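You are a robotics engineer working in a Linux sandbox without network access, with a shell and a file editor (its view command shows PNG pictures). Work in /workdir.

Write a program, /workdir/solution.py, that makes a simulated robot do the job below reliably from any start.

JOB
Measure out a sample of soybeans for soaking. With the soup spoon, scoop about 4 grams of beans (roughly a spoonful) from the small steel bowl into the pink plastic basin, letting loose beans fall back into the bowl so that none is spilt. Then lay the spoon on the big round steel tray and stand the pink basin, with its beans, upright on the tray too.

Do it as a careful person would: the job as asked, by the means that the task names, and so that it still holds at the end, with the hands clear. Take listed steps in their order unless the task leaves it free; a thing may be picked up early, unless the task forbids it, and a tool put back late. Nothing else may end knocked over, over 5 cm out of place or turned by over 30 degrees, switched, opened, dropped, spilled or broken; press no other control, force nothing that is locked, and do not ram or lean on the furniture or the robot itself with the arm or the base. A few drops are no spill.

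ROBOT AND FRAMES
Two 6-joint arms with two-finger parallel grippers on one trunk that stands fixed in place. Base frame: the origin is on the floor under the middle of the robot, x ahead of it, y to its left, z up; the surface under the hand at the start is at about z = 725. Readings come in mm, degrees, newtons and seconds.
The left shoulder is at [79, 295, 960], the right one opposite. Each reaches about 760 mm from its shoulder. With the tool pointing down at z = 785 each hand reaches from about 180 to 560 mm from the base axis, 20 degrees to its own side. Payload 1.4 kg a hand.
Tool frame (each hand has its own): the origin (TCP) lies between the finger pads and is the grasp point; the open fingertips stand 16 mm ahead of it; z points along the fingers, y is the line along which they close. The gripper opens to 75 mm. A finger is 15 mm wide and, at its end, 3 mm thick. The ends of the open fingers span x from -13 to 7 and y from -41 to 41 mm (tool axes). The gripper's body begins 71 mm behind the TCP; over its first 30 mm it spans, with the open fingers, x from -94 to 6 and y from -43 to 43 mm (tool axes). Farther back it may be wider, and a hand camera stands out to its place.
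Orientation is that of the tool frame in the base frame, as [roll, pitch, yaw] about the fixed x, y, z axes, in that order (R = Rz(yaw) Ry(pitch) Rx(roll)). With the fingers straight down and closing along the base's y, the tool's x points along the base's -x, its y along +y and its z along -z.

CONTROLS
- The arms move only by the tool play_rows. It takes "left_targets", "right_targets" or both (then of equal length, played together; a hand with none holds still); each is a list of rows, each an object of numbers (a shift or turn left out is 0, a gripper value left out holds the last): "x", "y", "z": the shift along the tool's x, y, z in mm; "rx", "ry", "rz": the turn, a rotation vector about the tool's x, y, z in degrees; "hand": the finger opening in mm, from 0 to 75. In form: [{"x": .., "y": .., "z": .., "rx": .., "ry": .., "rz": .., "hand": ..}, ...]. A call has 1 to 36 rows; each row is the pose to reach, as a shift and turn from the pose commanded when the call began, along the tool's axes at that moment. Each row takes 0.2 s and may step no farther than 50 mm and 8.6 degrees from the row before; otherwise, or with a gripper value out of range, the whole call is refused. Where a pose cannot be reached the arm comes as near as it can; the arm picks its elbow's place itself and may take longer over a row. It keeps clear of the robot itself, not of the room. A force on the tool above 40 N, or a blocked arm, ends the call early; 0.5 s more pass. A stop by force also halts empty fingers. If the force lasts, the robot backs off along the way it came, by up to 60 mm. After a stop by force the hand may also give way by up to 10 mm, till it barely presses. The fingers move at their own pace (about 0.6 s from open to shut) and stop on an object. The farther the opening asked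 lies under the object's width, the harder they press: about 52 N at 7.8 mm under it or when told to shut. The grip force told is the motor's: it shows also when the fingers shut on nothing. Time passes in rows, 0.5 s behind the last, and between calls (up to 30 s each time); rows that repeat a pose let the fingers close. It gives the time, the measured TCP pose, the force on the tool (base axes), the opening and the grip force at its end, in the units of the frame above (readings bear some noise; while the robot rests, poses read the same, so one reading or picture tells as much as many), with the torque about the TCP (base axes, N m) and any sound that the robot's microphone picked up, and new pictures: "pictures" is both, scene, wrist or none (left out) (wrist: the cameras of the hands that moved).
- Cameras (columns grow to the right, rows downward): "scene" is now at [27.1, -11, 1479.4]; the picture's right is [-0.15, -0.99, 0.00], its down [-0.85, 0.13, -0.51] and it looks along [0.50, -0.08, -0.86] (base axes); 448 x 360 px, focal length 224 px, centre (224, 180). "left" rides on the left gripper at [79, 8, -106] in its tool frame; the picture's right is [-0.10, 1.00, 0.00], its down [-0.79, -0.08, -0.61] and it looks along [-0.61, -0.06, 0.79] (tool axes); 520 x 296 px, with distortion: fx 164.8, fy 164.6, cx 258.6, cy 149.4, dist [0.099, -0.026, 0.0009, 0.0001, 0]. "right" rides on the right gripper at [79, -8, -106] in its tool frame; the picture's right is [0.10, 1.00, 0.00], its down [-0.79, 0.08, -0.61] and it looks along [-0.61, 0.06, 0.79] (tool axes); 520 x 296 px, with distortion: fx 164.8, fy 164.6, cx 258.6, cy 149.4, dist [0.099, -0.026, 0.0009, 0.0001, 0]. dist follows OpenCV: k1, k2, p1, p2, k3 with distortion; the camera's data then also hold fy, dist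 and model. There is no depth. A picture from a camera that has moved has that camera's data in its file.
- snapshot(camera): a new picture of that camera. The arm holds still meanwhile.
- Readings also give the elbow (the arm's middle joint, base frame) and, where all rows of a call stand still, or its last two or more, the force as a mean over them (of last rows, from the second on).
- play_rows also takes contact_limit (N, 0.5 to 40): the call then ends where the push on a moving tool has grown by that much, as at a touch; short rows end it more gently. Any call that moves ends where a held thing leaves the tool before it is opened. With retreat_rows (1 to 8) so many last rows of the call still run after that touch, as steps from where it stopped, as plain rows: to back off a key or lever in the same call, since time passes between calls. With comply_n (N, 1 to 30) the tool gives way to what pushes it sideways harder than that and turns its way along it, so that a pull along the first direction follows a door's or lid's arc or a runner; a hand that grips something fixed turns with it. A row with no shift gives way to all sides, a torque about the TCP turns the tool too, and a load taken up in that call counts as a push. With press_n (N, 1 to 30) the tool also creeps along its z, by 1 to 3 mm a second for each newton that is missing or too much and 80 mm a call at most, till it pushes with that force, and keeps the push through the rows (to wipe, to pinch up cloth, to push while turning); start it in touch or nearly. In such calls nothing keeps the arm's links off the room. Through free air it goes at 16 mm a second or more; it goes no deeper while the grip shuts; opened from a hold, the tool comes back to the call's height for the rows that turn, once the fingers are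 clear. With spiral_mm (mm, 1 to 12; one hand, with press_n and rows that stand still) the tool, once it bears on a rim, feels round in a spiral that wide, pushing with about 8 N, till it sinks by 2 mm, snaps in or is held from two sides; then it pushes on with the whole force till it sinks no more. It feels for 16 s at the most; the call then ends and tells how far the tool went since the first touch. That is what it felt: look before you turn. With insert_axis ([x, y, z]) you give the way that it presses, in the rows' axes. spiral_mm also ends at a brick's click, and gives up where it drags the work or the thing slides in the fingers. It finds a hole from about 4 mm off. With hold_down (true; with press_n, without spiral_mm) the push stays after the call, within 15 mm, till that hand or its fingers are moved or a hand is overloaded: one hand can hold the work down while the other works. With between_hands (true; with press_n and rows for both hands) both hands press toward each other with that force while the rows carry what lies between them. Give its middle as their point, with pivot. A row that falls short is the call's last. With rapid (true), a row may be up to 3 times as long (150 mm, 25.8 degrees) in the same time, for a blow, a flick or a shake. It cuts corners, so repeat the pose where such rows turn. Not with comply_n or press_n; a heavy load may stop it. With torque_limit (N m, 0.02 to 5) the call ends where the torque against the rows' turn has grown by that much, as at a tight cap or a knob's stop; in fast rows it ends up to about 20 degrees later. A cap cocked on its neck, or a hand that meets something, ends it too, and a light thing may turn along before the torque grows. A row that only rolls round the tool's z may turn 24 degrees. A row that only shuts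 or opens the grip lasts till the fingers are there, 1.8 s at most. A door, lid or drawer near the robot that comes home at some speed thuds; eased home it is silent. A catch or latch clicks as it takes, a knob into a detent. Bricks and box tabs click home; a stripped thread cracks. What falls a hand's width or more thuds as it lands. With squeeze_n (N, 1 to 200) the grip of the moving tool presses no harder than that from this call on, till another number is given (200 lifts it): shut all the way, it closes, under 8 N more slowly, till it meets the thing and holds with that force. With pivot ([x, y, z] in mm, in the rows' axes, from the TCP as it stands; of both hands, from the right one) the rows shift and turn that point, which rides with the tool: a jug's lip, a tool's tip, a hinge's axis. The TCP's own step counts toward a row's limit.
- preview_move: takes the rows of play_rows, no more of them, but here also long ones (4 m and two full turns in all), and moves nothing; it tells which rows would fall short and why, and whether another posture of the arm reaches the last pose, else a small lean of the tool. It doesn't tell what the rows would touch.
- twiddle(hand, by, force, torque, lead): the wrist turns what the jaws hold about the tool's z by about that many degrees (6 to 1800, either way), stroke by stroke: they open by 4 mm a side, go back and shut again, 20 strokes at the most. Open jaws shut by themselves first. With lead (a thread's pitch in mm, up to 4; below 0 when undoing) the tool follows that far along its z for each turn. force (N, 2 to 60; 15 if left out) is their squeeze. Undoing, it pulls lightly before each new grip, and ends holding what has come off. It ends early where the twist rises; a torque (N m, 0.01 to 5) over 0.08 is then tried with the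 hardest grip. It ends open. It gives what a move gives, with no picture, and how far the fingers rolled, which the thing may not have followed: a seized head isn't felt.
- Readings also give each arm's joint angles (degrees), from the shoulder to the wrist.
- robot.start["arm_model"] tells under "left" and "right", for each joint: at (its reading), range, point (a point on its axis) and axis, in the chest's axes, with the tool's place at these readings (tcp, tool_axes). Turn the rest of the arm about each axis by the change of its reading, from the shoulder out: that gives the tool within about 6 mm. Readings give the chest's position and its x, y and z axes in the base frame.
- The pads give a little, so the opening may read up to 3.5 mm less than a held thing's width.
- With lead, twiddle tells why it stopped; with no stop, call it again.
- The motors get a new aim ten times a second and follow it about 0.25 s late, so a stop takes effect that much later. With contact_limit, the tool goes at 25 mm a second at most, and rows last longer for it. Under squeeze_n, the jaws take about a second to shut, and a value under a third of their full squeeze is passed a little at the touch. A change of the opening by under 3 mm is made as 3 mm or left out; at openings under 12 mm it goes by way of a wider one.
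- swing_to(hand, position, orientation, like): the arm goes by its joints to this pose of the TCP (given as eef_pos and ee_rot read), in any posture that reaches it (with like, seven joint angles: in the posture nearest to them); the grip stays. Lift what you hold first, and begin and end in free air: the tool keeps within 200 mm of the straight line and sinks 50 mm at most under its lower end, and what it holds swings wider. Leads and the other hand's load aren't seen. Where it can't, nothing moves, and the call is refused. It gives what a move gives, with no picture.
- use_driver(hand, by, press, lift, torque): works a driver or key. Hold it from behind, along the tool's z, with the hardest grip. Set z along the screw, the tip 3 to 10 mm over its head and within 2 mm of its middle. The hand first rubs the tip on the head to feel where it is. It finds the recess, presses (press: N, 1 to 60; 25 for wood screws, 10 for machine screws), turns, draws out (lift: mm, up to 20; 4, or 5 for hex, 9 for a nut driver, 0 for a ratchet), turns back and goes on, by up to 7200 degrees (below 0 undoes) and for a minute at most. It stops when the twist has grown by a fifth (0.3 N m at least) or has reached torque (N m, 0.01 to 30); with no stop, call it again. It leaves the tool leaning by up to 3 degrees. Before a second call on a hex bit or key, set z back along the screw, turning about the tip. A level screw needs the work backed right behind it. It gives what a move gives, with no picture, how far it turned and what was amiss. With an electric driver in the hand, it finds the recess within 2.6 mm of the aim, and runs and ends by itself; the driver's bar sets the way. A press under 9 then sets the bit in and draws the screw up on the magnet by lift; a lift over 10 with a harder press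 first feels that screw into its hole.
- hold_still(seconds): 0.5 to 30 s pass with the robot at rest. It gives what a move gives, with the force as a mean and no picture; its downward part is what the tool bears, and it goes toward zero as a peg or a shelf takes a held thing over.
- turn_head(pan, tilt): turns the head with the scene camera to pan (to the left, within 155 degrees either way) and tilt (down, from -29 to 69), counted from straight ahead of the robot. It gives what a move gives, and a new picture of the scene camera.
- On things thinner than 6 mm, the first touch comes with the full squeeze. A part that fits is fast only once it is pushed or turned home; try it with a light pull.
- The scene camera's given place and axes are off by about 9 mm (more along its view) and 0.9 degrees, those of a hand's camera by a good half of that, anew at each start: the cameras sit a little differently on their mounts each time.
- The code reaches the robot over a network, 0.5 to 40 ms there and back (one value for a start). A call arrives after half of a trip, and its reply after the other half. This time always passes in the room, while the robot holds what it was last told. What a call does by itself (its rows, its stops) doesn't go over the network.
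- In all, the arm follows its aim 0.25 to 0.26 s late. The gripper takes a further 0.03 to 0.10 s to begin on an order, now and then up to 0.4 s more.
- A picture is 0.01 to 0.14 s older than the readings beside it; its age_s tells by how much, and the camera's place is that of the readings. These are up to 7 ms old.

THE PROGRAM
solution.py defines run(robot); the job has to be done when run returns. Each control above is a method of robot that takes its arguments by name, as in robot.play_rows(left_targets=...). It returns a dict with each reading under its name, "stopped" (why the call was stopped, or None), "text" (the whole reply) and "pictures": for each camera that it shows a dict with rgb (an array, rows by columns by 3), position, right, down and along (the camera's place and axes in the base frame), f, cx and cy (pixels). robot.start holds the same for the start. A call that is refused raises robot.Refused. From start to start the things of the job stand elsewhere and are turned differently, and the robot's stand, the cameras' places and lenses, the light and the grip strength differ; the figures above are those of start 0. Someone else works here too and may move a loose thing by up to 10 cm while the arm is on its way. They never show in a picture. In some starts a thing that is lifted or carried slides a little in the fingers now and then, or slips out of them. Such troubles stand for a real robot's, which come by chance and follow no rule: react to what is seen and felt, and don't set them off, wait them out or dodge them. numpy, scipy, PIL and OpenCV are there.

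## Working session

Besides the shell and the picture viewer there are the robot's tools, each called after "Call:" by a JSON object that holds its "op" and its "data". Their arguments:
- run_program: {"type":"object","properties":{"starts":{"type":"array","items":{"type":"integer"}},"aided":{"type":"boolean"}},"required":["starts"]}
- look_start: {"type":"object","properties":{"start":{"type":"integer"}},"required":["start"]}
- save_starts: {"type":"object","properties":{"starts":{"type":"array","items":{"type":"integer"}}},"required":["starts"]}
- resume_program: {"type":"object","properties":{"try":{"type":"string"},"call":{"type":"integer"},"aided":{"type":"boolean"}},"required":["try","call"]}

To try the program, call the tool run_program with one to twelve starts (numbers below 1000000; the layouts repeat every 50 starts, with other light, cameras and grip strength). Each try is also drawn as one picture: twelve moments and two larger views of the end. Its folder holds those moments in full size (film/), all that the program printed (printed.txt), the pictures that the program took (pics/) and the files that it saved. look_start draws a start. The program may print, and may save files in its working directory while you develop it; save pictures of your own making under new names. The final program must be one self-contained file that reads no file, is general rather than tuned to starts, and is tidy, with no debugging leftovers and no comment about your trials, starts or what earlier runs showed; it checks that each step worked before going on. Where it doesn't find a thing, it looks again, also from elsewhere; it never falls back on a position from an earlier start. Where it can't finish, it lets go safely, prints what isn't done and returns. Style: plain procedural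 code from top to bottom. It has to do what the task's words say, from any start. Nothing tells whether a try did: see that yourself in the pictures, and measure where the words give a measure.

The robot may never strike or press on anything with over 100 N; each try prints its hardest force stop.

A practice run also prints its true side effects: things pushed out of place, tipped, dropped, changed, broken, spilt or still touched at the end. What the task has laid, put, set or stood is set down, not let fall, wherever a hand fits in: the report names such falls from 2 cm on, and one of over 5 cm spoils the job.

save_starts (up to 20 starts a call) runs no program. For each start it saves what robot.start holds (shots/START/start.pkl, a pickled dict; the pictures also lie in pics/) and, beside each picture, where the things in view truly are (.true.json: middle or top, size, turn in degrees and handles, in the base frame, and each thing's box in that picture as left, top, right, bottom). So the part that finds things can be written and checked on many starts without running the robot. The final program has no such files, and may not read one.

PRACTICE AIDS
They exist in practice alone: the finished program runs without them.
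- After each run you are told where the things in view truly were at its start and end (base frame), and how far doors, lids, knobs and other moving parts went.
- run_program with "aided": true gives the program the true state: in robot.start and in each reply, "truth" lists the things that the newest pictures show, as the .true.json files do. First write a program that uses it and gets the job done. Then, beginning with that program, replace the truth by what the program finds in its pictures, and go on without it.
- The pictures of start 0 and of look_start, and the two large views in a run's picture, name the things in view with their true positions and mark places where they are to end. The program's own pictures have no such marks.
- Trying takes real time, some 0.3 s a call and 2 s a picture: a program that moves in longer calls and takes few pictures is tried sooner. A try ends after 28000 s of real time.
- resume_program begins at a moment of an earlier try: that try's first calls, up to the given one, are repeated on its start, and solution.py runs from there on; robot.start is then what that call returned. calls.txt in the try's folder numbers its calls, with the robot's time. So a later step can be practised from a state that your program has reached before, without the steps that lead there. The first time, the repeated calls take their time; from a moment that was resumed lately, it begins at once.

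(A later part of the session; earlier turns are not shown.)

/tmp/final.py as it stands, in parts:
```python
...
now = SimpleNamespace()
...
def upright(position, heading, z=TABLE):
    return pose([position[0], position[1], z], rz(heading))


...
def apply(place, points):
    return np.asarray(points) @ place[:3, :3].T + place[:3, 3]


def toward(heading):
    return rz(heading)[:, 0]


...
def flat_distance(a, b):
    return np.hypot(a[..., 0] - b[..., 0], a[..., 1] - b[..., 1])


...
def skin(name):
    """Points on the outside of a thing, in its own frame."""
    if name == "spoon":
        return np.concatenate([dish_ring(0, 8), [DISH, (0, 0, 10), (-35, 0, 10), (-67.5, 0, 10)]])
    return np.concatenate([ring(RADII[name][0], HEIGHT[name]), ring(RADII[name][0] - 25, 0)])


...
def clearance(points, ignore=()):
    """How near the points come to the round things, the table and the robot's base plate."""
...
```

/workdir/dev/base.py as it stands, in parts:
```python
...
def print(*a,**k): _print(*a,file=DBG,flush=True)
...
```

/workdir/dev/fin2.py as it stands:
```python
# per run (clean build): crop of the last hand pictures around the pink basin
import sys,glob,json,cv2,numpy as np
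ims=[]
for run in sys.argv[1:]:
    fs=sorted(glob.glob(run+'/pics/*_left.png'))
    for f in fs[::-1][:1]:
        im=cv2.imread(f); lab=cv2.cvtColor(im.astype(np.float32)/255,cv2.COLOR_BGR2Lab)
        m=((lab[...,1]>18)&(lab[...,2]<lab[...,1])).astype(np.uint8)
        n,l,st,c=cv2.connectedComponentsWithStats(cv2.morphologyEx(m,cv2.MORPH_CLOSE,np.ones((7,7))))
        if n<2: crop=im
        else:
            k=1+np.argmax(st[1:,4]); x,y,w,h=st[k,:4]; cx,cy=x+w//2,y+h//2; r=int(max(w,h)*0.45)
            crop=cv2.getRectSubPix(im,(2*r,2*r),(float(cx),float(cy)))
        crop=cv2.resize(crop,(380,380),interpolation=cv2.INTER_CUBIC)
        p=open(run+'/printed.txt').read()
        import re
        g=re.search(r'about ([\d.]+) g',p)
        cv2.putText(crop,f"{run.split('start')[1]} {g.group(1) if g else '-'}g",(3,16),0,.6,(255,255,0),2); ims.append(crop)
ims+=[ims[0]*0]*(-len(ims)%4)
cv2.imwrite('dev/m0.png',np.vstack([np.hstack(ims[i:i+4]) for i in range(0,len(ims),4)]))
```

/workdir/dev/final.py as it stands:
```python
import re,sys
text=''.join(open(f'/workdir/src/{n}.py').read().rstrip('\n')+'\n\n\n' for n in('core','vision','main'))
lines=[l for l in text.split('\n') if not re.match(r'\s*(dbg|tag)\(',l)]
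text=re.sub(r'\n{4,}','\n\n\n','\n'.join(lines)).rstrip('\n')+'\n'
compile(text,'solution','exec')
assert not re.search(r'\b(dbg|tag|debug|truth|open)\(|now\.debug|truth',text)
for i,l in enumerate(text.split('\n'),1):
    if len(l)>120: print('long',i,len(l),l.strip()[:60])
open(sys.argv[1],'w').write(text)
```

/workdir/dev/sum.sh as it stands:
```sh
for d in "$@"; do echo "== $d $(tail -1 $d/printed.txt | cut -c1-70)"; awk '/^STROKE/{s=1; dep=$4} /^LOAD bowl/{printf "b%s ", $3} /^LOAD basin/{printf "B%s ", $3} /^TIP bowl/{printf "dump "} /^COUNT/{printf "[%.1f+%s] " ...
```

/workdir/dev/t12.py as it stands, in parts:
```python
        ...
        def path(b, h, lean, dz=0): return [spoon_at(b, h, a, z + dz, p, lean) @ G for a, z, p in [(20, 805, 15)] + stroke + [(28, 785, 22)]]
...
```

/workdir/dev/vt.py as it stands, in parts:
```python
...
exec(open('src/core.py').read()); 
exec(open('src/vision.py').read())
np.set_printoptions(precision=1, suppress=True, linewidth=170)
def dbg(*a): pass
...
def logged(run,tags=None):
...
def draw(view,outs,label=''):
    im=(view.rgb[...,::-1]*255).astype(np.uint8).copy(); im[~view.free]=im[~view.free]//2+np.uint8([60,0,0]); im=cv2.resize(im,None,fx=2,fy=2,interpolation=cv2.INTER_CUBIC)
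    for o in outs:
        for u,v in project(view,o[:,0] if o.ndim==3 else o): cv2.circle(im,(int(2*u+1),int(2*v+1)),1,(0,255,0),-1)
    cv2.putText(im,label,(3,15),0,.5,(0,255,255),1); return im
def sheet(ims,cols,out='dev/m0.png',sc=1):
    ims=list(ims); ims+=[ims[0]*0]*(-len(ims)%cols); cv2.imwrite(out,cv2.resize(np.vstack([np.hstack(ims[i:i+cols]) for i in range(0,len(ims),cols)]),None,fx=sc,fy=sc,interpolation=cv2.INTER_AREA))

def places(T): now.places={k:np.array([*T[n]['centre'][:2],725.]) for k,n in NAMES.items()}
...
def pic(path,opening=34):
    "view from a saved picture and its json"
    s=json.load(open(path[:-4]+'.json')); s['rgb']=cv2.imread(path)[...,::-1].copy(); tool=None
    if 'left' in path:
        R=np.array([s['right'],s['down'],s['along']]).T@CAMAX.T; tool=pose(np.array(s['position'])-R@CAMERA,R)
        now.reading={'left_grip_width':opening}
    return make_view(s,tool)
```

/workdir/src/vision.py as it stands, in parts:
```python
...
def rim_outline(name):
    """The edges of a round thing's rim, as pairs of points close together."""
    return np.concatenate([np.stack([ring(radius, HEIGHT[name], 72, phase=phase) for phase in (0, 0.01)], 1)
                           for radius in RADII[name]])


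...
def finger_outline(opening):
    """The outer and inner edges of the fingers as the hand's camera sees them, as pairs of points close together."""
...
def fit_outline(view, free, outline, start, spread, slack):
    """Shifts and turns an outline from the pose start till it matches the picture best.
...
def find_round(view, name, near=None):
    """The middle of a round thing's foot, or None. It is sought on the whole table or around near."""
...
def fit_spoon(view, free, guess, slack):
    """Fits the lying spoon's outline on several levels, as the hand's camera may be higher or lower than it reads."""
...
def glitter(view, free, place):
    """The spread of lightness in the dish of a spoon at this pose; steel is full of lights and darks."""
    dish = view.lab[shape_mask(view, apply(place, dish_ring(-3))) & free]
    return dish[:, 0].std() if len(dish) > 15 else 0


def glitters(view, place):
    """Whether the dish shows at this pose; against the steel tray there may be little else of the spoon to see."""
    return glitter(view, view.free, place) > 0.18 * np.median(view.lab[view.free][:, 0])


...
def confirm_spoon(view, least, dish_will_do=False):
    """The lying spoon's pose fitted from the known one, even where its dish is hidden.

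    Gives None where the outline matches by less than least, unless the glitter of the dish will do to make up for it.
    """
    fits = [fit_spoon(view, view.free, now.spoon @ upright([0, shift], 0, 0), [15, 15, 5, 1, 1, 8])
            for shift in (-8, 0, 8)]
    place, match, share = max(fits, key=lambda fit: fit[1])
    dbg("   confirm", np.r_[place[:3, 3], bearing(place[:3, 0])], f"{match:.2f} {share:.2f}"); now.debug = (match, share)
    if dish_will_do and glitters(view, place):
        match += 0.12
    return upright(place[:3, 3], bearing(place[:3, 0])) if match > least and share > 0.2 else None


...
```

```bash
cd /workdir && sh dev/sum.sh runs/069_*; grep -E "RECOUNT|RECOVER" runs/069_*/dbg.txt; grep -A3 -E "snapshot (at tray|hover)" runs/069_start6027/dbg.txt | tail -24 | cut -c1-120; python3 - <<'E'
import glob,cv2,numpy as np,os
fs=sorted(glob.glob('runs/069_start6027/pics/*_left.png'))[9:]
ims=[]
for f in fs[:-9]:
    im=cv2.imread(f)[0:150,190:440]; im=cv2.resize(im,(400,240),interpolation=cv2.INTER_CUBIC); cv2.putText(im,os.path.basename(f)[:3],(3,16),0,.55,(0,255,0),2); ims.append(im)
im=cv2.imread(fs[-1])[0:150,190:440]; ims.append(cv2.resize(im,(400,240),interpolation=cv2.INTER_CUBIC))
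ims+=[ims[0]*0]*(-len(ims)%4)
cv2.imwrite('dev/m1.png',np.vstack([np.hstack(ims[i:i+4]) for i in range(0,len(ims),4)]))
E
```

```text
== runs/069_start6027 Not done, the amount is off: the basin holds about 6.5 g and stands on
g [0.0+0.0] [0.0+0.0] |0| b0.0 |3| b2.2 B2.4 [2.0+0.0] |4| b0.0 |7| b0.0 |10| b3.1 B3.6 [2.0+2.6] |11| b5.1 B4.9 [5.0+3.0] |12| b3.6 B5.6 [12.0+0.1] FINAL 12.0 p p re=11.0 
== runs/069_start6041 Done: the basin holds about 4.3 g and stands on the tray with the spoo
g relay g [0.0+0.0] |0| b2.4 B2.3 [2.0+0.0] |1| b2.6 B2.4 [4.0+0.0] |2| b0.0 |5| b1.0 B0.9 [5.0+0.0] |7| b4.5 b4.6 dump b0.0 |5| b3.9 b3.8 dump b0.0 |4| b0.0 |6| b4.6 b4.6 dump b0.0 |4| b3.5 B3.3 [8.0+0.0] FINAL 8.0 p p re=8.0 
runs/069_start6027/dbg.txt:RECOUNT 11 12
runs/069_start6041/dbg.txt:RECOUNT 8 8
[15] snapshot hover t=None p=None F=None w=None
   spoon [299.1 363.  739.9 115. ] 0.53
GRIP [-25.    0.   18.9] 0.0 80.07680304110416
[16] play_rows near t=25.6 p=[309.8, 339.2, 822.6] F=[3.1, -2.5, -2.4] w=34.0
--
[107] snapshot at tray t=None p=None F=None w=None
   grip [ 2.   1.4 -0.6] [-0.   1.9 -0.4] 0.43 0.86
   grip [ 1.8  1.4 -0.9] [-0.  17.2 -0.3] 0.44 0.89
   grip [1.7 1.  0.4] [  0.  -12.2   0.2] 0.43 0.86
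--
[109] snapshot at tray t=None p=None F=None w=None
   grip [-0.8  0.1 -0.8] [ 0.  -0.1  0. ] 0.30 0.84
   grip [ 0.8 -0.7  0.6] [ 0.  -6.7  1.9] 0.19 0.84
   grip [-0.5  0.1 -0.7] [  0.  -14.3  -0. ] 0.30 0.82
--
[118] snapshot hover t=None p=None F=None w=None
   round tray [ 372.1 -122.1  730.1] 0.30 0.65 0.46
   round bowl [433.4  97.  746.3] 0.35 0.71 0.48
   spoon None 0.35
--
[146] snapshot hover t=None p=None F=None w=None
   round tray [ 373.5 -121.7  729.2] 0.33 0.62 0.50
   round bowl [433.   95.2 748.1] 0.40 0.68 0.59
   round basin [ 359.  -190.6  728.7] 0.60 0.80 0.69
```

View /workdir/dev/m1.png

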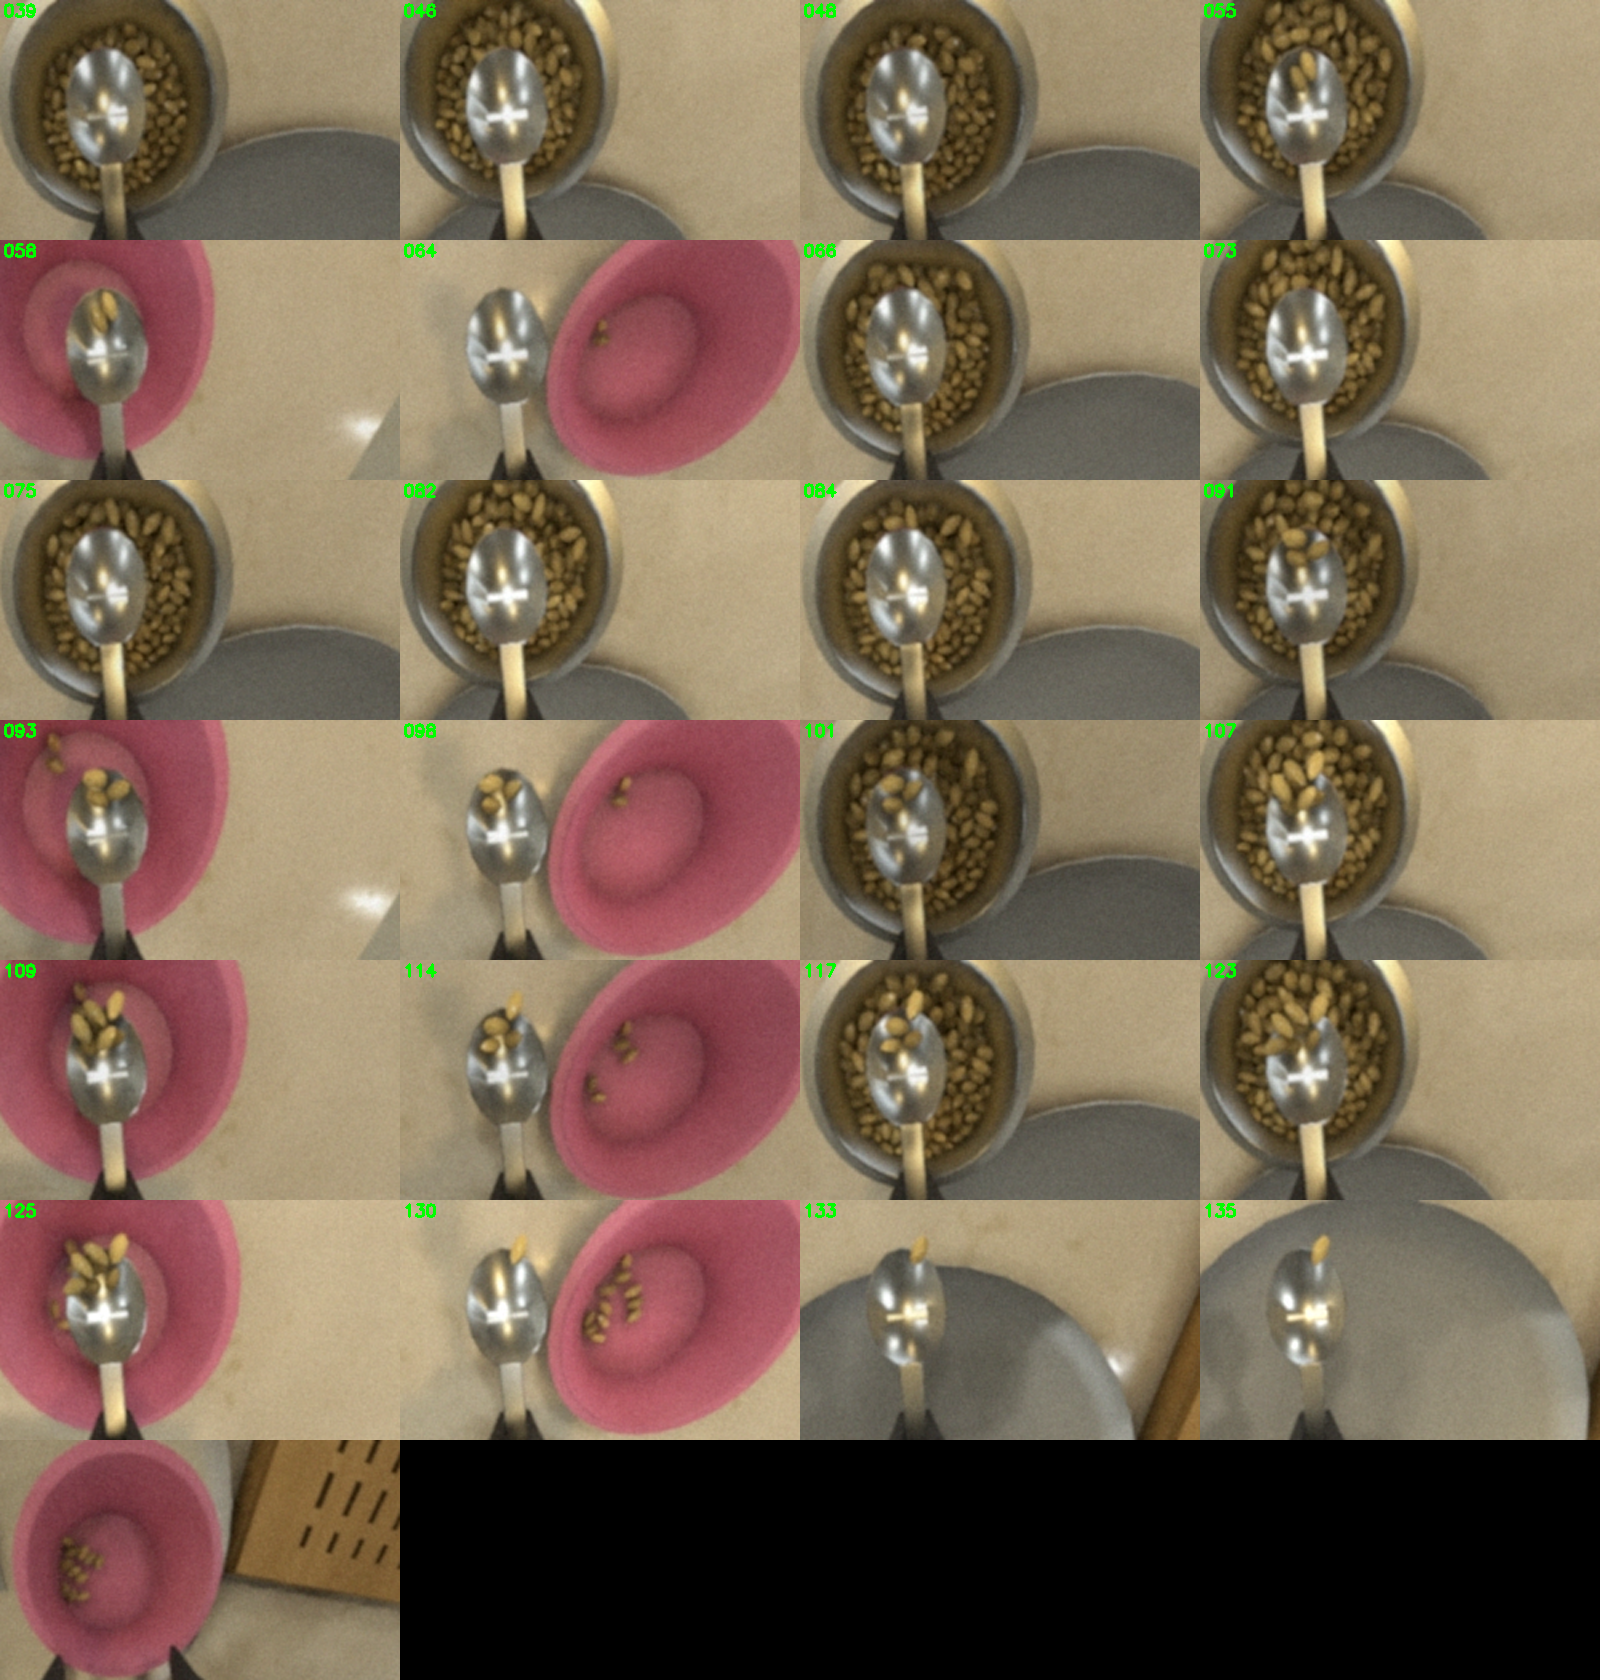

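```bash
cd /workdir && grep -E "confirm" runs/069_start6027/dbg.txt | tail -3; grep -n "def measure_out" -A50 src/main.py | grep -v dbg; cat > dev/t93.py <<'E'
# false alarms of confirm_spoon at places where no spoon lies
exec(open('/workdir/dev/vt.py').read())
rng=np.random.default_rng(1); R=[]
def quick(view):
    place,match,share=fit_spoon(view,view.free,now.spoon,[15,15,5,1,1,8])
    return match,share,glitter(view,view.free,place)/np.median(view.lab[view.free][:,0])
for run in sys.argv[1:]:
    vs=[(i,v,T) for i,tag,v,T in logged(run,['hover'])]
    for i,v,T in vs[:1]+vs[-3:-1]:
        t=T['soup spoon']; places(T); c=np.array(t['centre'])
        for k in range(3):
            for _ in range(30):
                d=rng.uniform(45,100)*toward(rng.uniform(0,360)); P=upright(c+d,t['yaw']-90+rng.normal()*10)
                pts=apply(P,skin('spoon')); true=apply(upright(c,t['yaw']-90),skin('spoon'))
                if clearance(pts,['table'])>5 and flat_distance(pts[:9,None],true).min()>30 and pts[:,0].min()>now.places['tray'][0]-180: break
            else: continue
            now.spoon=P; m,s,g=quick(v)
            if s>0.2: R.append((m,g,flat_distance(P[:3,3],now.places['tray'])<150))
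R=np.array(R); print(len(R),'glittering',(R[:,1]>0.18).sum(),'on tray',R[:,2].sum()); print(R[R[:,1]>0.16].round(2).tolist()); print(np.percentile(R[:,0],[50,90,99]).round(2))
E
time python3 -W ignore dev/t93.py runs/066_* runs/069_*
```

```text
   confirm [298.3 360.6 730.8 114.9] 0.60 1.00
   confirm [414.8 -84.6 729.   11.7] 0.37 1.00
   confirm [412.6 -84.8 727.7  11.2] 0.34 1.00
466:def measure_out():
467-    """Spoons beans into the basin till the count is right. A spoonful that would be too much goes back into the bowl.
468-
469-    Beans cling to the spoon after a deep scoop, so it takes a few at a time and suits its depth to the last yield.
470-    A spoon that comes up empty even from the greatest depth has fallen upside down.
471-    """
472-    take_spoon()
473-    travel(counting_pose(-1))
474-    clinging, stuck, depth, in_vain = count_beans(), 0, 0.0, 0
475-    for attempt in range(24):
476-        missing = BEANS_WANTED - now.count
477-        under, over = (1, 1.1) if attempt < 17 else (2, 2.2)
478-        if missing < under:
479-            break
480-        take_spoon()
481-        scoop(depth)
482-        load = hold_over("bowl")
483-        taken = load - clinging
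484-        depth = np.clip(depth + np.clip(min(missing, 3.5) - taken, -4, 3), -12, 15)
485-        in_vain = in_vain + 1 if depth == 15 and taken <= 0.6 else 0
486-        if in_vain == 3:
487-            turn_spoon_over()
488-            raise Interrupted("the spoon was upside down")
489-        if taken <= 0.6:
490-            now.loaded, clinging = False, min(load, clinging)
491-            continue
492-        # Clinging beans may yet come off with the rest, unless they have stuck through two tippings.
493-        most = missing + over + min(clinging, max(stuck, 0.5))
494-        if load < most and hold_over("basin") < most:
495-            tip("basin")
496-            stuck, clinging = clinging, count_beans()
497-        else:
498-            hold_over("bowl")
499-            tip("bowl")
500-            stuck, clinging = clinging, hold_over("bowl")
502-
503-
504-# ---------------------------------------------------------------- the tray
505-
506-def basin_spots(spoon):
507-    """The best places on the tray for the basin beside a spoon at this pose, and the most room that it has there."""
508-    tray = now.places["tray"]
509-    spots = tray + np.concatenate([ring(radius, 0, 18) for radius in (0, 20, 40, 60, 75)])
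510-    off_centre, fingers = flat_distance(spots, tray), spots - 75 * toward(outward(tray))
511-    gaps = [flat_distance(points[:, None], apply(spoon, skin("spoon"))).min(1) for points in (spots, fingers)]
512-    rooms = np.minimum.reduce([gaps[0] - BASIN_FLOOR - 10, gaps[1] - 15, 100 - off_centre,
513-                               135 - flat_distance(fingers, tray), 680 - flat_distance(spots, SHOULDER)])
514-    best = [k for k in np.argsort(0.05 * off_centre - np.minimum(rooms, 35)) if rooms[k] >= min(rooms.max() - 4, 14)]
515-    return spots[best], rooms.max()
516-Traceback (most recent call last):
  File "/workdir/dev/t93.py", line 15, in <module>
    if clearance(pts,['table'])>5 and flat_distance(pts[:9,None],true).min()>30 and pts[:,0].min()>now.places['tray'][0]-180: break
       ~~~~~~~~~^^^^^^^^^^^^^^^
  File "<string>", line 213, in clearance
AttributeError: 'types.SimpleNamespace' object has no attribute 'held'

real	0m0.680s
user	0m0.750s
sys	0m0.089s
```

```bash
cd /workdir && sed -i 's/^rng=np.random.default_rng(1); R=\[\]/rng=np.random.default_rng(1); R=[]; now.held=None/' dev/t93.py && time timeout 200 python3 -W ignore dev/t93.py runs/066_* runs/069_*
```

```text
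126 glittering 0 on tray 42.0
[]
[0.  0.2 0.4]
real	0m37.218s
user	0m37.240s
sys	0m0.192s
```

```bash
cd /workdir && python3 - <<'E'
s=open('src/vision.py').read()
old="""    if dish_will_do and glitters(view, place):
        match += 0.12
"""
assert s.count(old)==1; open('src/vision.py','w').write(s.replace(old,old.replace('0.12','0.2')))
s=open('src/main.py').read()
old="""        # Clinging beans may yet come off with the rest, unless they have stuck through two tippings.
        most = missing + over + min(clinging, max(stuck, 0.5))
"""
new="""        # A single bean that has stuck through two tippings stays; a clump comes off with the rest sooner or later.
        most = missing + over + (min(clinging, max(stuck, 0.5)) if clinging < 1.7 else 0)
"""
assert s.count(old)==1; open('src/main.py','w').write(s.replace(old,new))
E
cat > dev/t94.py <<'E'
exec(open('/workdir/dev/vt.py').read())
run='runs/068_start6041'; now.places={}; now.held=None
v=pic(run+'/pics/000_left.png',75)
place, match, _ = fit_outline(v, np.ones_like(v.free), finger_outline(75), v.tool,[7, 7, 7, 0, 0, 0], [100, 100, 100, 1, 1, 1])
now.camera_error=-(np.linalg.inv(v.tool) @ place)[:3, 3]; print('camera error',now.camera_error)
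ims=[]; c=np.array([529,267,725.])
for n in ('207','210','219','222'):
    v=pic(f'{run}/pics/{n}_left.png',44); c=find_round(v,'basin',c); print(n,c,'tool',v.tool[:3,3])
    ims.append(draw(v,[rim_outline('basin')+c],n)[40:400,250:650])
sheet(ims,4,'dev/m1.png')
E
python3 -W ignore dev/t94.py; grep -A8 "snapshot near basin" runs/069_start6041/dbg.txt | cut -c1-130; python3 - <<'E'
import glob,re,numpy as np
R=[]
for f in sorted(glob.glob('/workdir/runs/0[4-6]*/dbg.txt')):
    D=open(f).read().split('\n')
    for j,l in enumerate(D):
        if 'play_rows pinch' in l and 'w=4' in l:
            F=eval(re.search(r'F=(\[.*?\])',l).group(1)); m=re.search(r'off \[(.*?)\]',D[j+1])
            off=[float(x) for x in m.group(1).split()] if m else [99,99,99]
            R.append((np.linalg.norm(off),np.round(off,1).tolist(),F,f[14:28],'STOP' in l))
R.sort(reverse=True); print(len(R))
for r in R[:10]: print(r[1:])
E
```

```text
camera error [ 3.1 -3.3  6.5]
207 [528.  266.1 704.9] tool [435.5 274.8 818.2]
210 [530.1 263.3 705.8] tool [451.9 270.9 780.4]
219 [530.9 264.6 705.4] tool [439.6 268.7 811.8]
222 [531.8 264.1 706. ] tool [452.5 270.  780.5]
[166] snapshot near basin t=None p=None F=None w=None
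   round bowl [407.3 182.9 718.3] 0.00 0.14 0.42
   round basin [530.4 264.1 705.1] 0.46 0.84 0.83
[167] play_rows near basin t=335.4 p=[442.1, 273.3, 800.3] F=[2.6, -0.5, 0.6] w=43.9
   want [444.  272.6 800.2] off [-1.9  0.7  0.1]
[168] play_rows pinch t=337.6 p=[471.1, 268.5, 741.2] F=[-3.8, 0.7, 3.3] w=43.9
   want [470.8 268.3 739.1] off [0.3 0.2 2.1]
[169] play_rows pinch t=338.9 p=[481.7, 268.4, 746.3] F=[-0.8, 0.6, 2.3] w=10.0
[170] play_rows pinch t=340.6 p=[468.2, 268.1, 783.4] F=[-0.4, 0.8, -2.7] w=10.0
137
([99, 99, 99], [0.3, 0.5, 1.6], '043_start586/d', False)
([99, 99, 99], [-4.4, 0.8, 1.9], '043_start546/d', False)
([99, 99, 99], [-5.3, 1.7, 1.2], '042_start546/d', False)
([2.0, -0.1, 18.9], [-14.4, 2.1, 12.4], '042_start529/d', False)
([2.0, 0.4, 18.8], [-7.7, 1.8, 8.5], '065_start529/d', False)
([3.3, -0.6, 18.0], [-12.4, 2.7, 8.6], '066_start529/d', False)
([-2.1, 1.0, 17.6], [-8.0, 2.9, 8.3], '066_start4229/', False)
([-3.0, 1.2, 17.4], [-17.3, 3.1, 10.7], '065_start4029/', False)
([3.2, -0.4, 17.3], [-14.3, 2.7, 8.3], '064_start529/d', False)
([-1.4, 1.2, 17.0], [-12.2, 2.0, 9.4], '044_start629/d', False)
```

View /workdir/dev/m1.png

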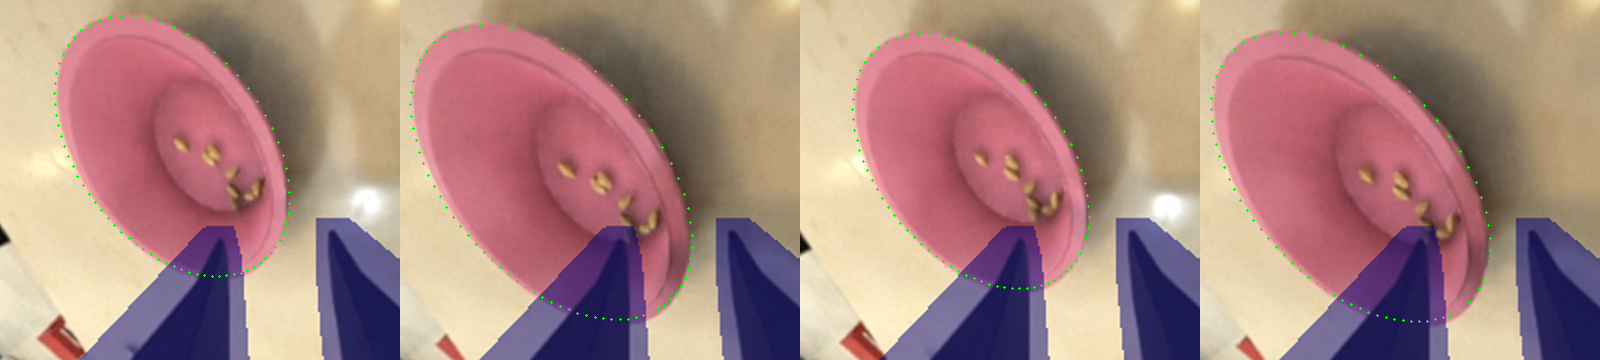

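```bash
cd /workdir && rm -rf src_v14 && cp -r src src_v14 && python3 dev/final.py /tmp/final.py && cp /tmp/final.py solution.py && cp solution.py dev/solution_v14_clean.py && python3 -m py_compile solution.py && diff dev/solution_v13_clean.py solution.py; awk 'length>120' solution.py | wc -l; md5sum solution.py
```

```text
554a555,559
> def glitters(view, place):
>     """Whether the dish shows at this pose; against the steel tray there may be little else of the spoon to see."""
>     return glitter(view, view.free, place) > 0.18 * np.median(view.lab[view.free][:, 0])
> 
> 
605,606c610,611
<     if dish_will_do and glitter(view, view.free, place) > 0.18 * np.median(view.lab[view.free][:, 0]):
<         match += 0.12
---
>     if dish_will_do and glitters(view, place):
>         match += 0.2
639a645,646
>         if now.held == "spoon" and glitters(view, view.tool @ np.linalg.inv(grip)):
>             least -= 0.15
1175,1176c1182,1183
<         # Clinging beans may yet come off with the rest, unless they have stuck through two tippings.
<         most = missing + over + min(clinging, max(stuck, 0.5))
---
>         # A single bean that has stuck through two tippings stays; a clump comes off with the rest sooner or later.
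>         most = missing + over + (min(clinging, max(stuck, 0.5)) if clinging < 1.7 else 0)
0
b17db6b08904c580fa069c06a978e986  solution.py
```

Call:
{"op": "run_program", "data": {"starts": [7027,7001,7004,7007,7010,7013,7018,7022,7030,7035,7040,7044]}}

```text
start 7027: the program ran to its end; ended at 290 s after 147 calls; force stops 0; side effects: none; picture: runs/070_start7027/film.png
truly, at the start (base frame, mm): soup spoon middle [296.0, 353.0, 731.0], turned -153.0 degrees; steel bowl middle [420.0, 100.0, 755.0], turned 90.0 degrees; plastic basin middle [548.0, 281.0, 751.0], turned 25.0 degrees; round tray middle [360.0, -128.0, 735.0], turned 90.0 degrees
truly, at the end (base frame, mm): soup spoon middle [398.0, -92.0, 735.0], turned 102.0 degrees; steel bowl middle [420.0, 100.0, 755.0], turned 90.0 degrees; plastic basin middle [345.0, -194.0, 755.0], turned -22.0 degrees; round tray middle [359.0, -127.0, 735.0], turned 90.0 degrees; tea cup middle [401.0, -569.0, 781.0], turned 90.0 degrees; tea cup middle [408.0, -645.0, 781.0], turned 90.0 degrees; tea cup middle [472.0, -648.0, 781.0], turned 90.0 degrees; tea tray middle [515.0, -500.0, 742.0], turned 87.0 degrees; teapot lid middle [568.0, -616.0, 888.0], turned -120.0 degrees; teapot middle [569.0, -613.0, 818.0], turned -120.0 degrees; garlic clove middle [385.0, -770.0, 732.0], turned 111.0 degrees
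Done: the basin holds about 3.8 g and stands on the tray with the spoon.

start 7001: the program ran to its end; ended at 210 s after 122 calls; force stops 0; side effects: none; picture: runs/070_start7001/film.png
truly, at the start (base frame, mm): soup spoon middle [280.0, 233.0, 731.0], turned 42.0 degrees; steel bowl middle [465.0, 87.0, 755.0], turned -178.0 degrees; plastic basin middle [481.0, 276.0, 751.0], turned -53.0 degrees; round tray middle [360.0, -178.0, 735.0], turned 90.0 degrees
truly, at the end (base frame, mm): soup spoon middle [389.0, -148.0, 735.0], turned 99.0 degrees; steel bowl middle [465.0, 87.0, 755.0], turned -178.0 degrees; plastic basin middle [342.0, -243.0, 755.0], turned -104.0 degrees; round tray middle [360.0, -177.0, 735.0], turned 90.0 degrees; tea cup middle [402.0, -619.0, 781.0], turned 90.0 degrees; tea cup middle [408.0, -695.0, 781.0], turned 90.0 degrees; tea tray middle [515.0, -550.0, 742.0], turned 87.0 degrees; tea cup middle [473.0, -698.0, 781.0], turned 90.0 degrees; teapot lid middle [568.0, -666.0, 888.0], turned -120.0 degrees; teapot middle [570.0, -663.0, 818.0], turned -120.0 degrees
Done: the basin holds about 4.3 g and stands on the tray with the spoon.

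start 7004: the program ran to its end; ended at 266 s after 140 calls; force stops 0; side effects: none; picture: runs/070_start7004/film.png
truly, at the start (base frame, mm): soup spoon middle [352.0, 330.0, 731.0], turned -117.0 degrees; steel bowl middle [420.0, 100.0, 755.0], turned 90.0 degrees; plastic basin middle [529.0, 253.0, 751.0], turned -99.0 degrees; round tray middle [360.0, -128.0, 735.0], turned 90.0 degrees
truly, at the end (base frame, mm): soup spoon middle [404.0, -102.0, 735.0], turned 99.0 degrees; steel bowl middle [420.0, 100.0, 755.0], turned 90.0 degrees; plastic basin middle [353.0, -207.0, 755.0], turned -150.0 degrees; round tray middle [360.0, -129.0, 735.0], turned 90.0 degrees; tea cup middle [401.0, -569.0, 781.0], turned 90.0 degrees; tea cup middle [408.0, -645.0, 781.0], turned 90.0 degrees; tea cup middle [472.0, -648.0, 781.0], turned 90.0 degrees; tea tray middle [515.0, -500.0, 742.0], turned 87.0 degrees; teapot lid middle [568.0, -616.0, 888.0], turned -120.0 degrees; teapot middle [569.0, -613.0, 818.0], turned -120.0 degrees
Done: the basin holds about 3.8 g and stands on the tray with the spoon.

start 7007: the program ran to its end; ended at 274 s after 158 calls; force stops 0; side effects: none; picture: runs/070_start7007/film.png
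truly, at the start (base frame, mm): soup spoon middle [357.0, 237.0, 731.0], turned -142.0 degrees; steel bowl middle [520.0, 100.0, 755.0], turned 90.0 degrees; plastic basin middle [669.0, 233.0, 751.0], turned 4.0 degrees; round tray middle [460.0, -128.0, 735.0], turned 90.0 degrees
truly, at the end (base frame, mm): soup spoon middle [492.0, -103.0, 735.0], turned 107.0 degrees; steel bowl middle [520.0, 100.0, 755.0], turned 90.0 degrees; plastic basin middle [435.0, -198.0, 755.0], turned -32.0 degrees; round tray middle [459.0, -128.0, 735.0], turned 90.0 degrees; tea cup middle [501.0, -569.0, 781.0], turned 90.0 degrees; tea cup middle [508.0, -645.0, 781.0], turned 90.0 degrees
Done: the basin holds about 4.3 g and stands on the tray with the spoon.

start 7010: the program ran to its end; ended at 162 s after 98 calls; force stops 0; side effects: none; picture: runs/070_start7010/film.png
truly, at the start (base frame, mm): soup spoon middle [448.0, 219.0, 731.0], turned 55.0 degrees; steel bowl middle [520.0, 0.0, 755.0], turned 90.0 degrees; plastic basin middle [629.0, 197.0, 751.0], turned -137.0 degrees; round tray middle [460.0, -228.0, 735.0], turned 90.0 degrees
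truly, at the end (base frame, mm): soup spoon middle [493.0, -176.0, 735.0], turned 102.0 degrees; steel bowl middle [520.0, 0.0, 755.0], turned 90.0 degrees; plastic basin middle [390.0, -260.0, 755.0], turned 176.0 degrees; round tray middle [460.0, -227.0, 735.0], turned 90.0 degrees; tea cup middle [501.0, -669.0, 781.0], turned 90.0 degrees
Done: the basin holds about 3.8 g and stands on the tray with the spoon.

start 7013: the program ran to its end; ended at 295 s after 151 calls; force stops 0; side effects: none; picture: runs/070_start7013/film.png
truly, at the start (base frame, mm): soup spoon middle [256.0, 231.0, 731.0], turned 105.0 degrees; steel bowl middle [470.0, 50.0, 755.0], turned 90.0 degrees; plastic basin middle [554.0, 230.0, 751.0], turned 57.0 degrees; round tray middle [410.0, -178.0, 735.0], turned 90.0 degrees
truly, at the end (base frame, mm): soup spoon middle [365.0, -193.0, 735.0], turned -30.0 degrees; steel bowl middle [470.0, 50.0, 755.0], turned 90.0 degrees; plastic basin middle [482.0, -161.0, 755.0], turned 12.0 degrees; round tray middle [410.0, -178.0, 735.0], turned 90.0 degrees; tea cup middle [452.0, -619.0, 781.0], turned 90.0 degrees; tea cup middle [458.0, -695.0, 781.0], turned 90.0 degrees; tea tray middle [565.0, -550.0, 742.0], turned 87.0 degrees; tea cup middle [523.0, -698.0, 781.0], turned 90.0 degrees
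Done: the basin holds about 3.8 g and stands on the tray with the spoon.

start 7018: the program ran to its end; ended at 400 s after 195 calls; force stops 0; side effects: none; picture: runs/070_start7018/film.png
truly, at the start (base frame, mm): soup spoon middle [432.0, 305.0, 731.0], turned -5.0 degrees; steel bowl middle [520.0, 100.0, 755.0], turned 90.0 degrees; plastic basin middle [612.0, 327.0, 751.0], turned 174.0 degrees; round tray middle [460.0, -128.0, 735.0], turned 90.0 degrees
truly, at the end (base frame, mm): soup spoon middle [491.0, -105.0, 735.0], turned 105.0 degrees; steel bowl middle [520.0, 100.0, 755.0], turned 90.0 degrees; plastic basin middle [440.0, -202.0, 755.0], turned 122.0 degrees; round tray middle [460.0, -128.0, 735.0], turned 90.0 degrees; tea cup middle [502.0, -569.0, 781.0], turned 90.0 degrees; tea cup middle [508.0, -645.0, 781.0], turned 90.0 degrees
Done: the basin holds about 4.3 g and stands on the tray with the spoon.

start 7022: the program ran to its end; ended at 382 s after 180 calls; force stops 0; side effects: none; picture: runs/070_start7022/film.png
truly, at the start (base frame, mm): soup spoon middle [332.0, 349.0, 731.0], turned 32.0 degrees; steel bowl middle [480.0, 156.0, 755.0], turned 104.0 degrees; plastic basin middle [684.0, 234.0, 751.0], turned 171.0 degrees; round tray middle [460.0, -178.0, 735.0], turned 90.0 degrees
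truly, at the end (base frame, mm): soup spoon middle [499.0, -150.0, 735.0], turned 104.0 degrees; steel bowl middle [480.0, 156.0, 755.0], turned 104.0 degrees; plastic basin middle [422.0, -241.0, 755.0], turned 128.0 degrees; round tray middle [460.0, -177.0, 735.0], turned 90.0 degrees; tea cup middle [502.0, -619.0, 781.0], turned 90.0 degrees; tea cup middle [508.0, -695.0, 781.0], turned 90.0 degrees
Done: the basin holds about 3.8 g and stands on the tray with the spoon.

start 7030: the program ran to its end; ended at 373 s after 193 calls; force stops 0; side effects: none; picture: runs/070_start7030/film.png
truly, at the start (base frame, mm): soup spoon middle [386.0, 129.0, 731.0], turned 92.0 degrees; steel bowl middle [614.0, 53.0, 755.0], turned -174.0 degrees; plastic basin middle [649.0, 216.0, 751.0], turned 4.0 degrees; round tray middle [460.0, -228.0, 735.0], turned 90.0 degrees
truly, at the end (base frame, mm): soup spoon middle [494.0, -198.0, 735.0], turned 98.0 degrees; steel bowl middle [614.0, 53.0, 755.0], turned -174.0 degrees; plastic basin middle [396.0, -262.0, 755.0], turned -39.0 degrees; round tray middle [459.0, -225.0, 735.0], turned 89.0 degrees; tea cup middle [502.0, -669.0, 781.0], turned 90.0 degrees
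Done: the basin holds about 3.8 g and stands on the tray with the spoon.

start 7035: the program ran to its end; ended at 605 s after 278 calls; force stops 0; side effects: none; picture: runs/070_start7035/film.png
truly, at the start (base frame, mm): soup spoon middle [360.0, 135.0, 731.0], turned 69.0 degrees; steel bowl middle [520.0, 50.0, 755.0], turned 90.0 degrees; plastic basin middle [662.0, 280.0, 751.0], turned 130.0 degrees; round tray middle [460.0, -178.0, 735.0], turned 90.0 degrees
truly, at the end (base frame, mm): soup spoon middle [495.0, -156.0, 735.0], turned 104.0 degrees; steel bowl middle [520.0, 50.0, 755.0], turned 90.0 degrees; plastic basin middle [412.0, -238.0, 755.0], turned 85.0 degrees; round tray middle [460.0, -177.0, 735.0], turned 90.0 degrees; tea cup middle [502.0, -619.0, 781.0], turned 90.0 degrees; tea cup middle [508.0, -695.0, 781.0], turned 90.0 degrees
Done: the basin holds about 4.3 g and stands on the tray with the spoon.

start 7040: the program ran to its end; ended at 247 s after 131 calls; force stops 0; side effects: none; picture: runs/070_start7040/film.png
truly, at the start (base frame, mm): soup spoon middle [313.0, 213.0, 731.0], turned -39.0 degrees; steel bowl middle [470.0, 100.0, 755.0], turned 90.0 degrees; plastic basin middle [582.0, 271.0, 751.0], turned -38.0 degrees; round tray middle [410.0, -128.0, 735.0], turned 90.0 degrees
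truly, at the end (base frame, mm): soup spoon middle [438.0, -91.0, 735.0], turned 107.0 degrees; steel bowl middle [470.0, 100.0, 755.0], turned 90.0 degrees; plastic basin middle [397.0, -189.0, 755.0], turned -86.0 degrees; round tray middle [410.0, -128.0, 735.0], turned 90.0 degrees; tea cup middle [452.0, -569.0, 781.0], turned 90.0 degrees; tea cup middle [458.0, -645.0, 781.0], turned 90.0 degrees; tea cup middle [523.0, -648.0, 781.0], turned 90.0 degrees; tea tray middle [565.0, -500.0, 742.0], turned 87.0 degrees; teapot lid middle [618.0, -616.0, 888.0], turned -120.0 degrees
Done: the basin holds about 3.8 g and stands on the tray with the spoon.

start 7044: the program ran to its end; ended at 148 s after 98 calls; force stops 0; side effects: none; picture: runs/070_start7044/film.png
truly, at the start (base frame, mm): soup spoon middle [376.0, 235.0, 731.0], turned -25.0 degrees; steel bowl middle [363.0, 29.0, 755.0], turned 91.0 degrees; plastic basin middle [538.0, 168.0, 751.0], turned -77.0 degrees; round tray middle [410.0, -228.0, 735.0], turned 90.0 degrees
truly, at the end (base frame, mm): soup spoon middle [445.0, -192.0, 735.0], turned 101.0 degrees; steel bowl middle [363.0, 29.0, 755.0], turned 91.0 degrees; plastic basin middle [354.0, -276.0, 755.0], turned -118.0 degrees; round tray middle [410.0, -227.0, 735.0], turned 90.0 degrees; tea cup middle [451.0, -669.0, 781.0], turned 90.0 degrees; tea cup middle [458.0, -745.0, 781.0], turned 90.0 degrees; tea tray middle [565.0, -600.0, 742.0], turned 87.0 degrees
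Done: the basin holds about 3.8 g and stands on the tray with the spoon.
```

```bash
cd /workdir; python3 -W ignore dev/fin2.py runs/070_*; cp dev/m0.png dev/m1.png; python3 -W ignore dev/fin2.py runs/068_*; cp dev/m0.png dev/m2.png; for r in runs/070_*; do echo -n "${r#runs/070_start}: "; ls $r/pics/*.png | grep -v right | xargs -n1 basename | cat -n | grep scene | awk '{printf "%s:%s ", $1-1, substr($2,1,3)} END{print ""}'; done
```

```text
7001: 1:000 2:004 3:006 32:149 
7004: 1:000 2:004 3:006 38:170 
7007: 1:000 2:004 3:006 5:011 6:012 7:014 8:015 10:020 11:021 47:188 
7010: 1:000 2:004 3:006 26:118 
7013: 1:000 2:004 3:006 41:182 
7018: 1:000 2:004 3:006 57:232 
7022: 1:000 2:004 3:006 54:216 
7027: 1:000 2:004 3:006 44:177 
7030: 1:000 2:004 3:006 54:228 
7035: 1:000 2:004 3:006 78:321 
7040: 1:000 2:004 3:006 7:018 39:157 
7044: 1:000 2:004 3:006 6:025 7:027 27:117 
```

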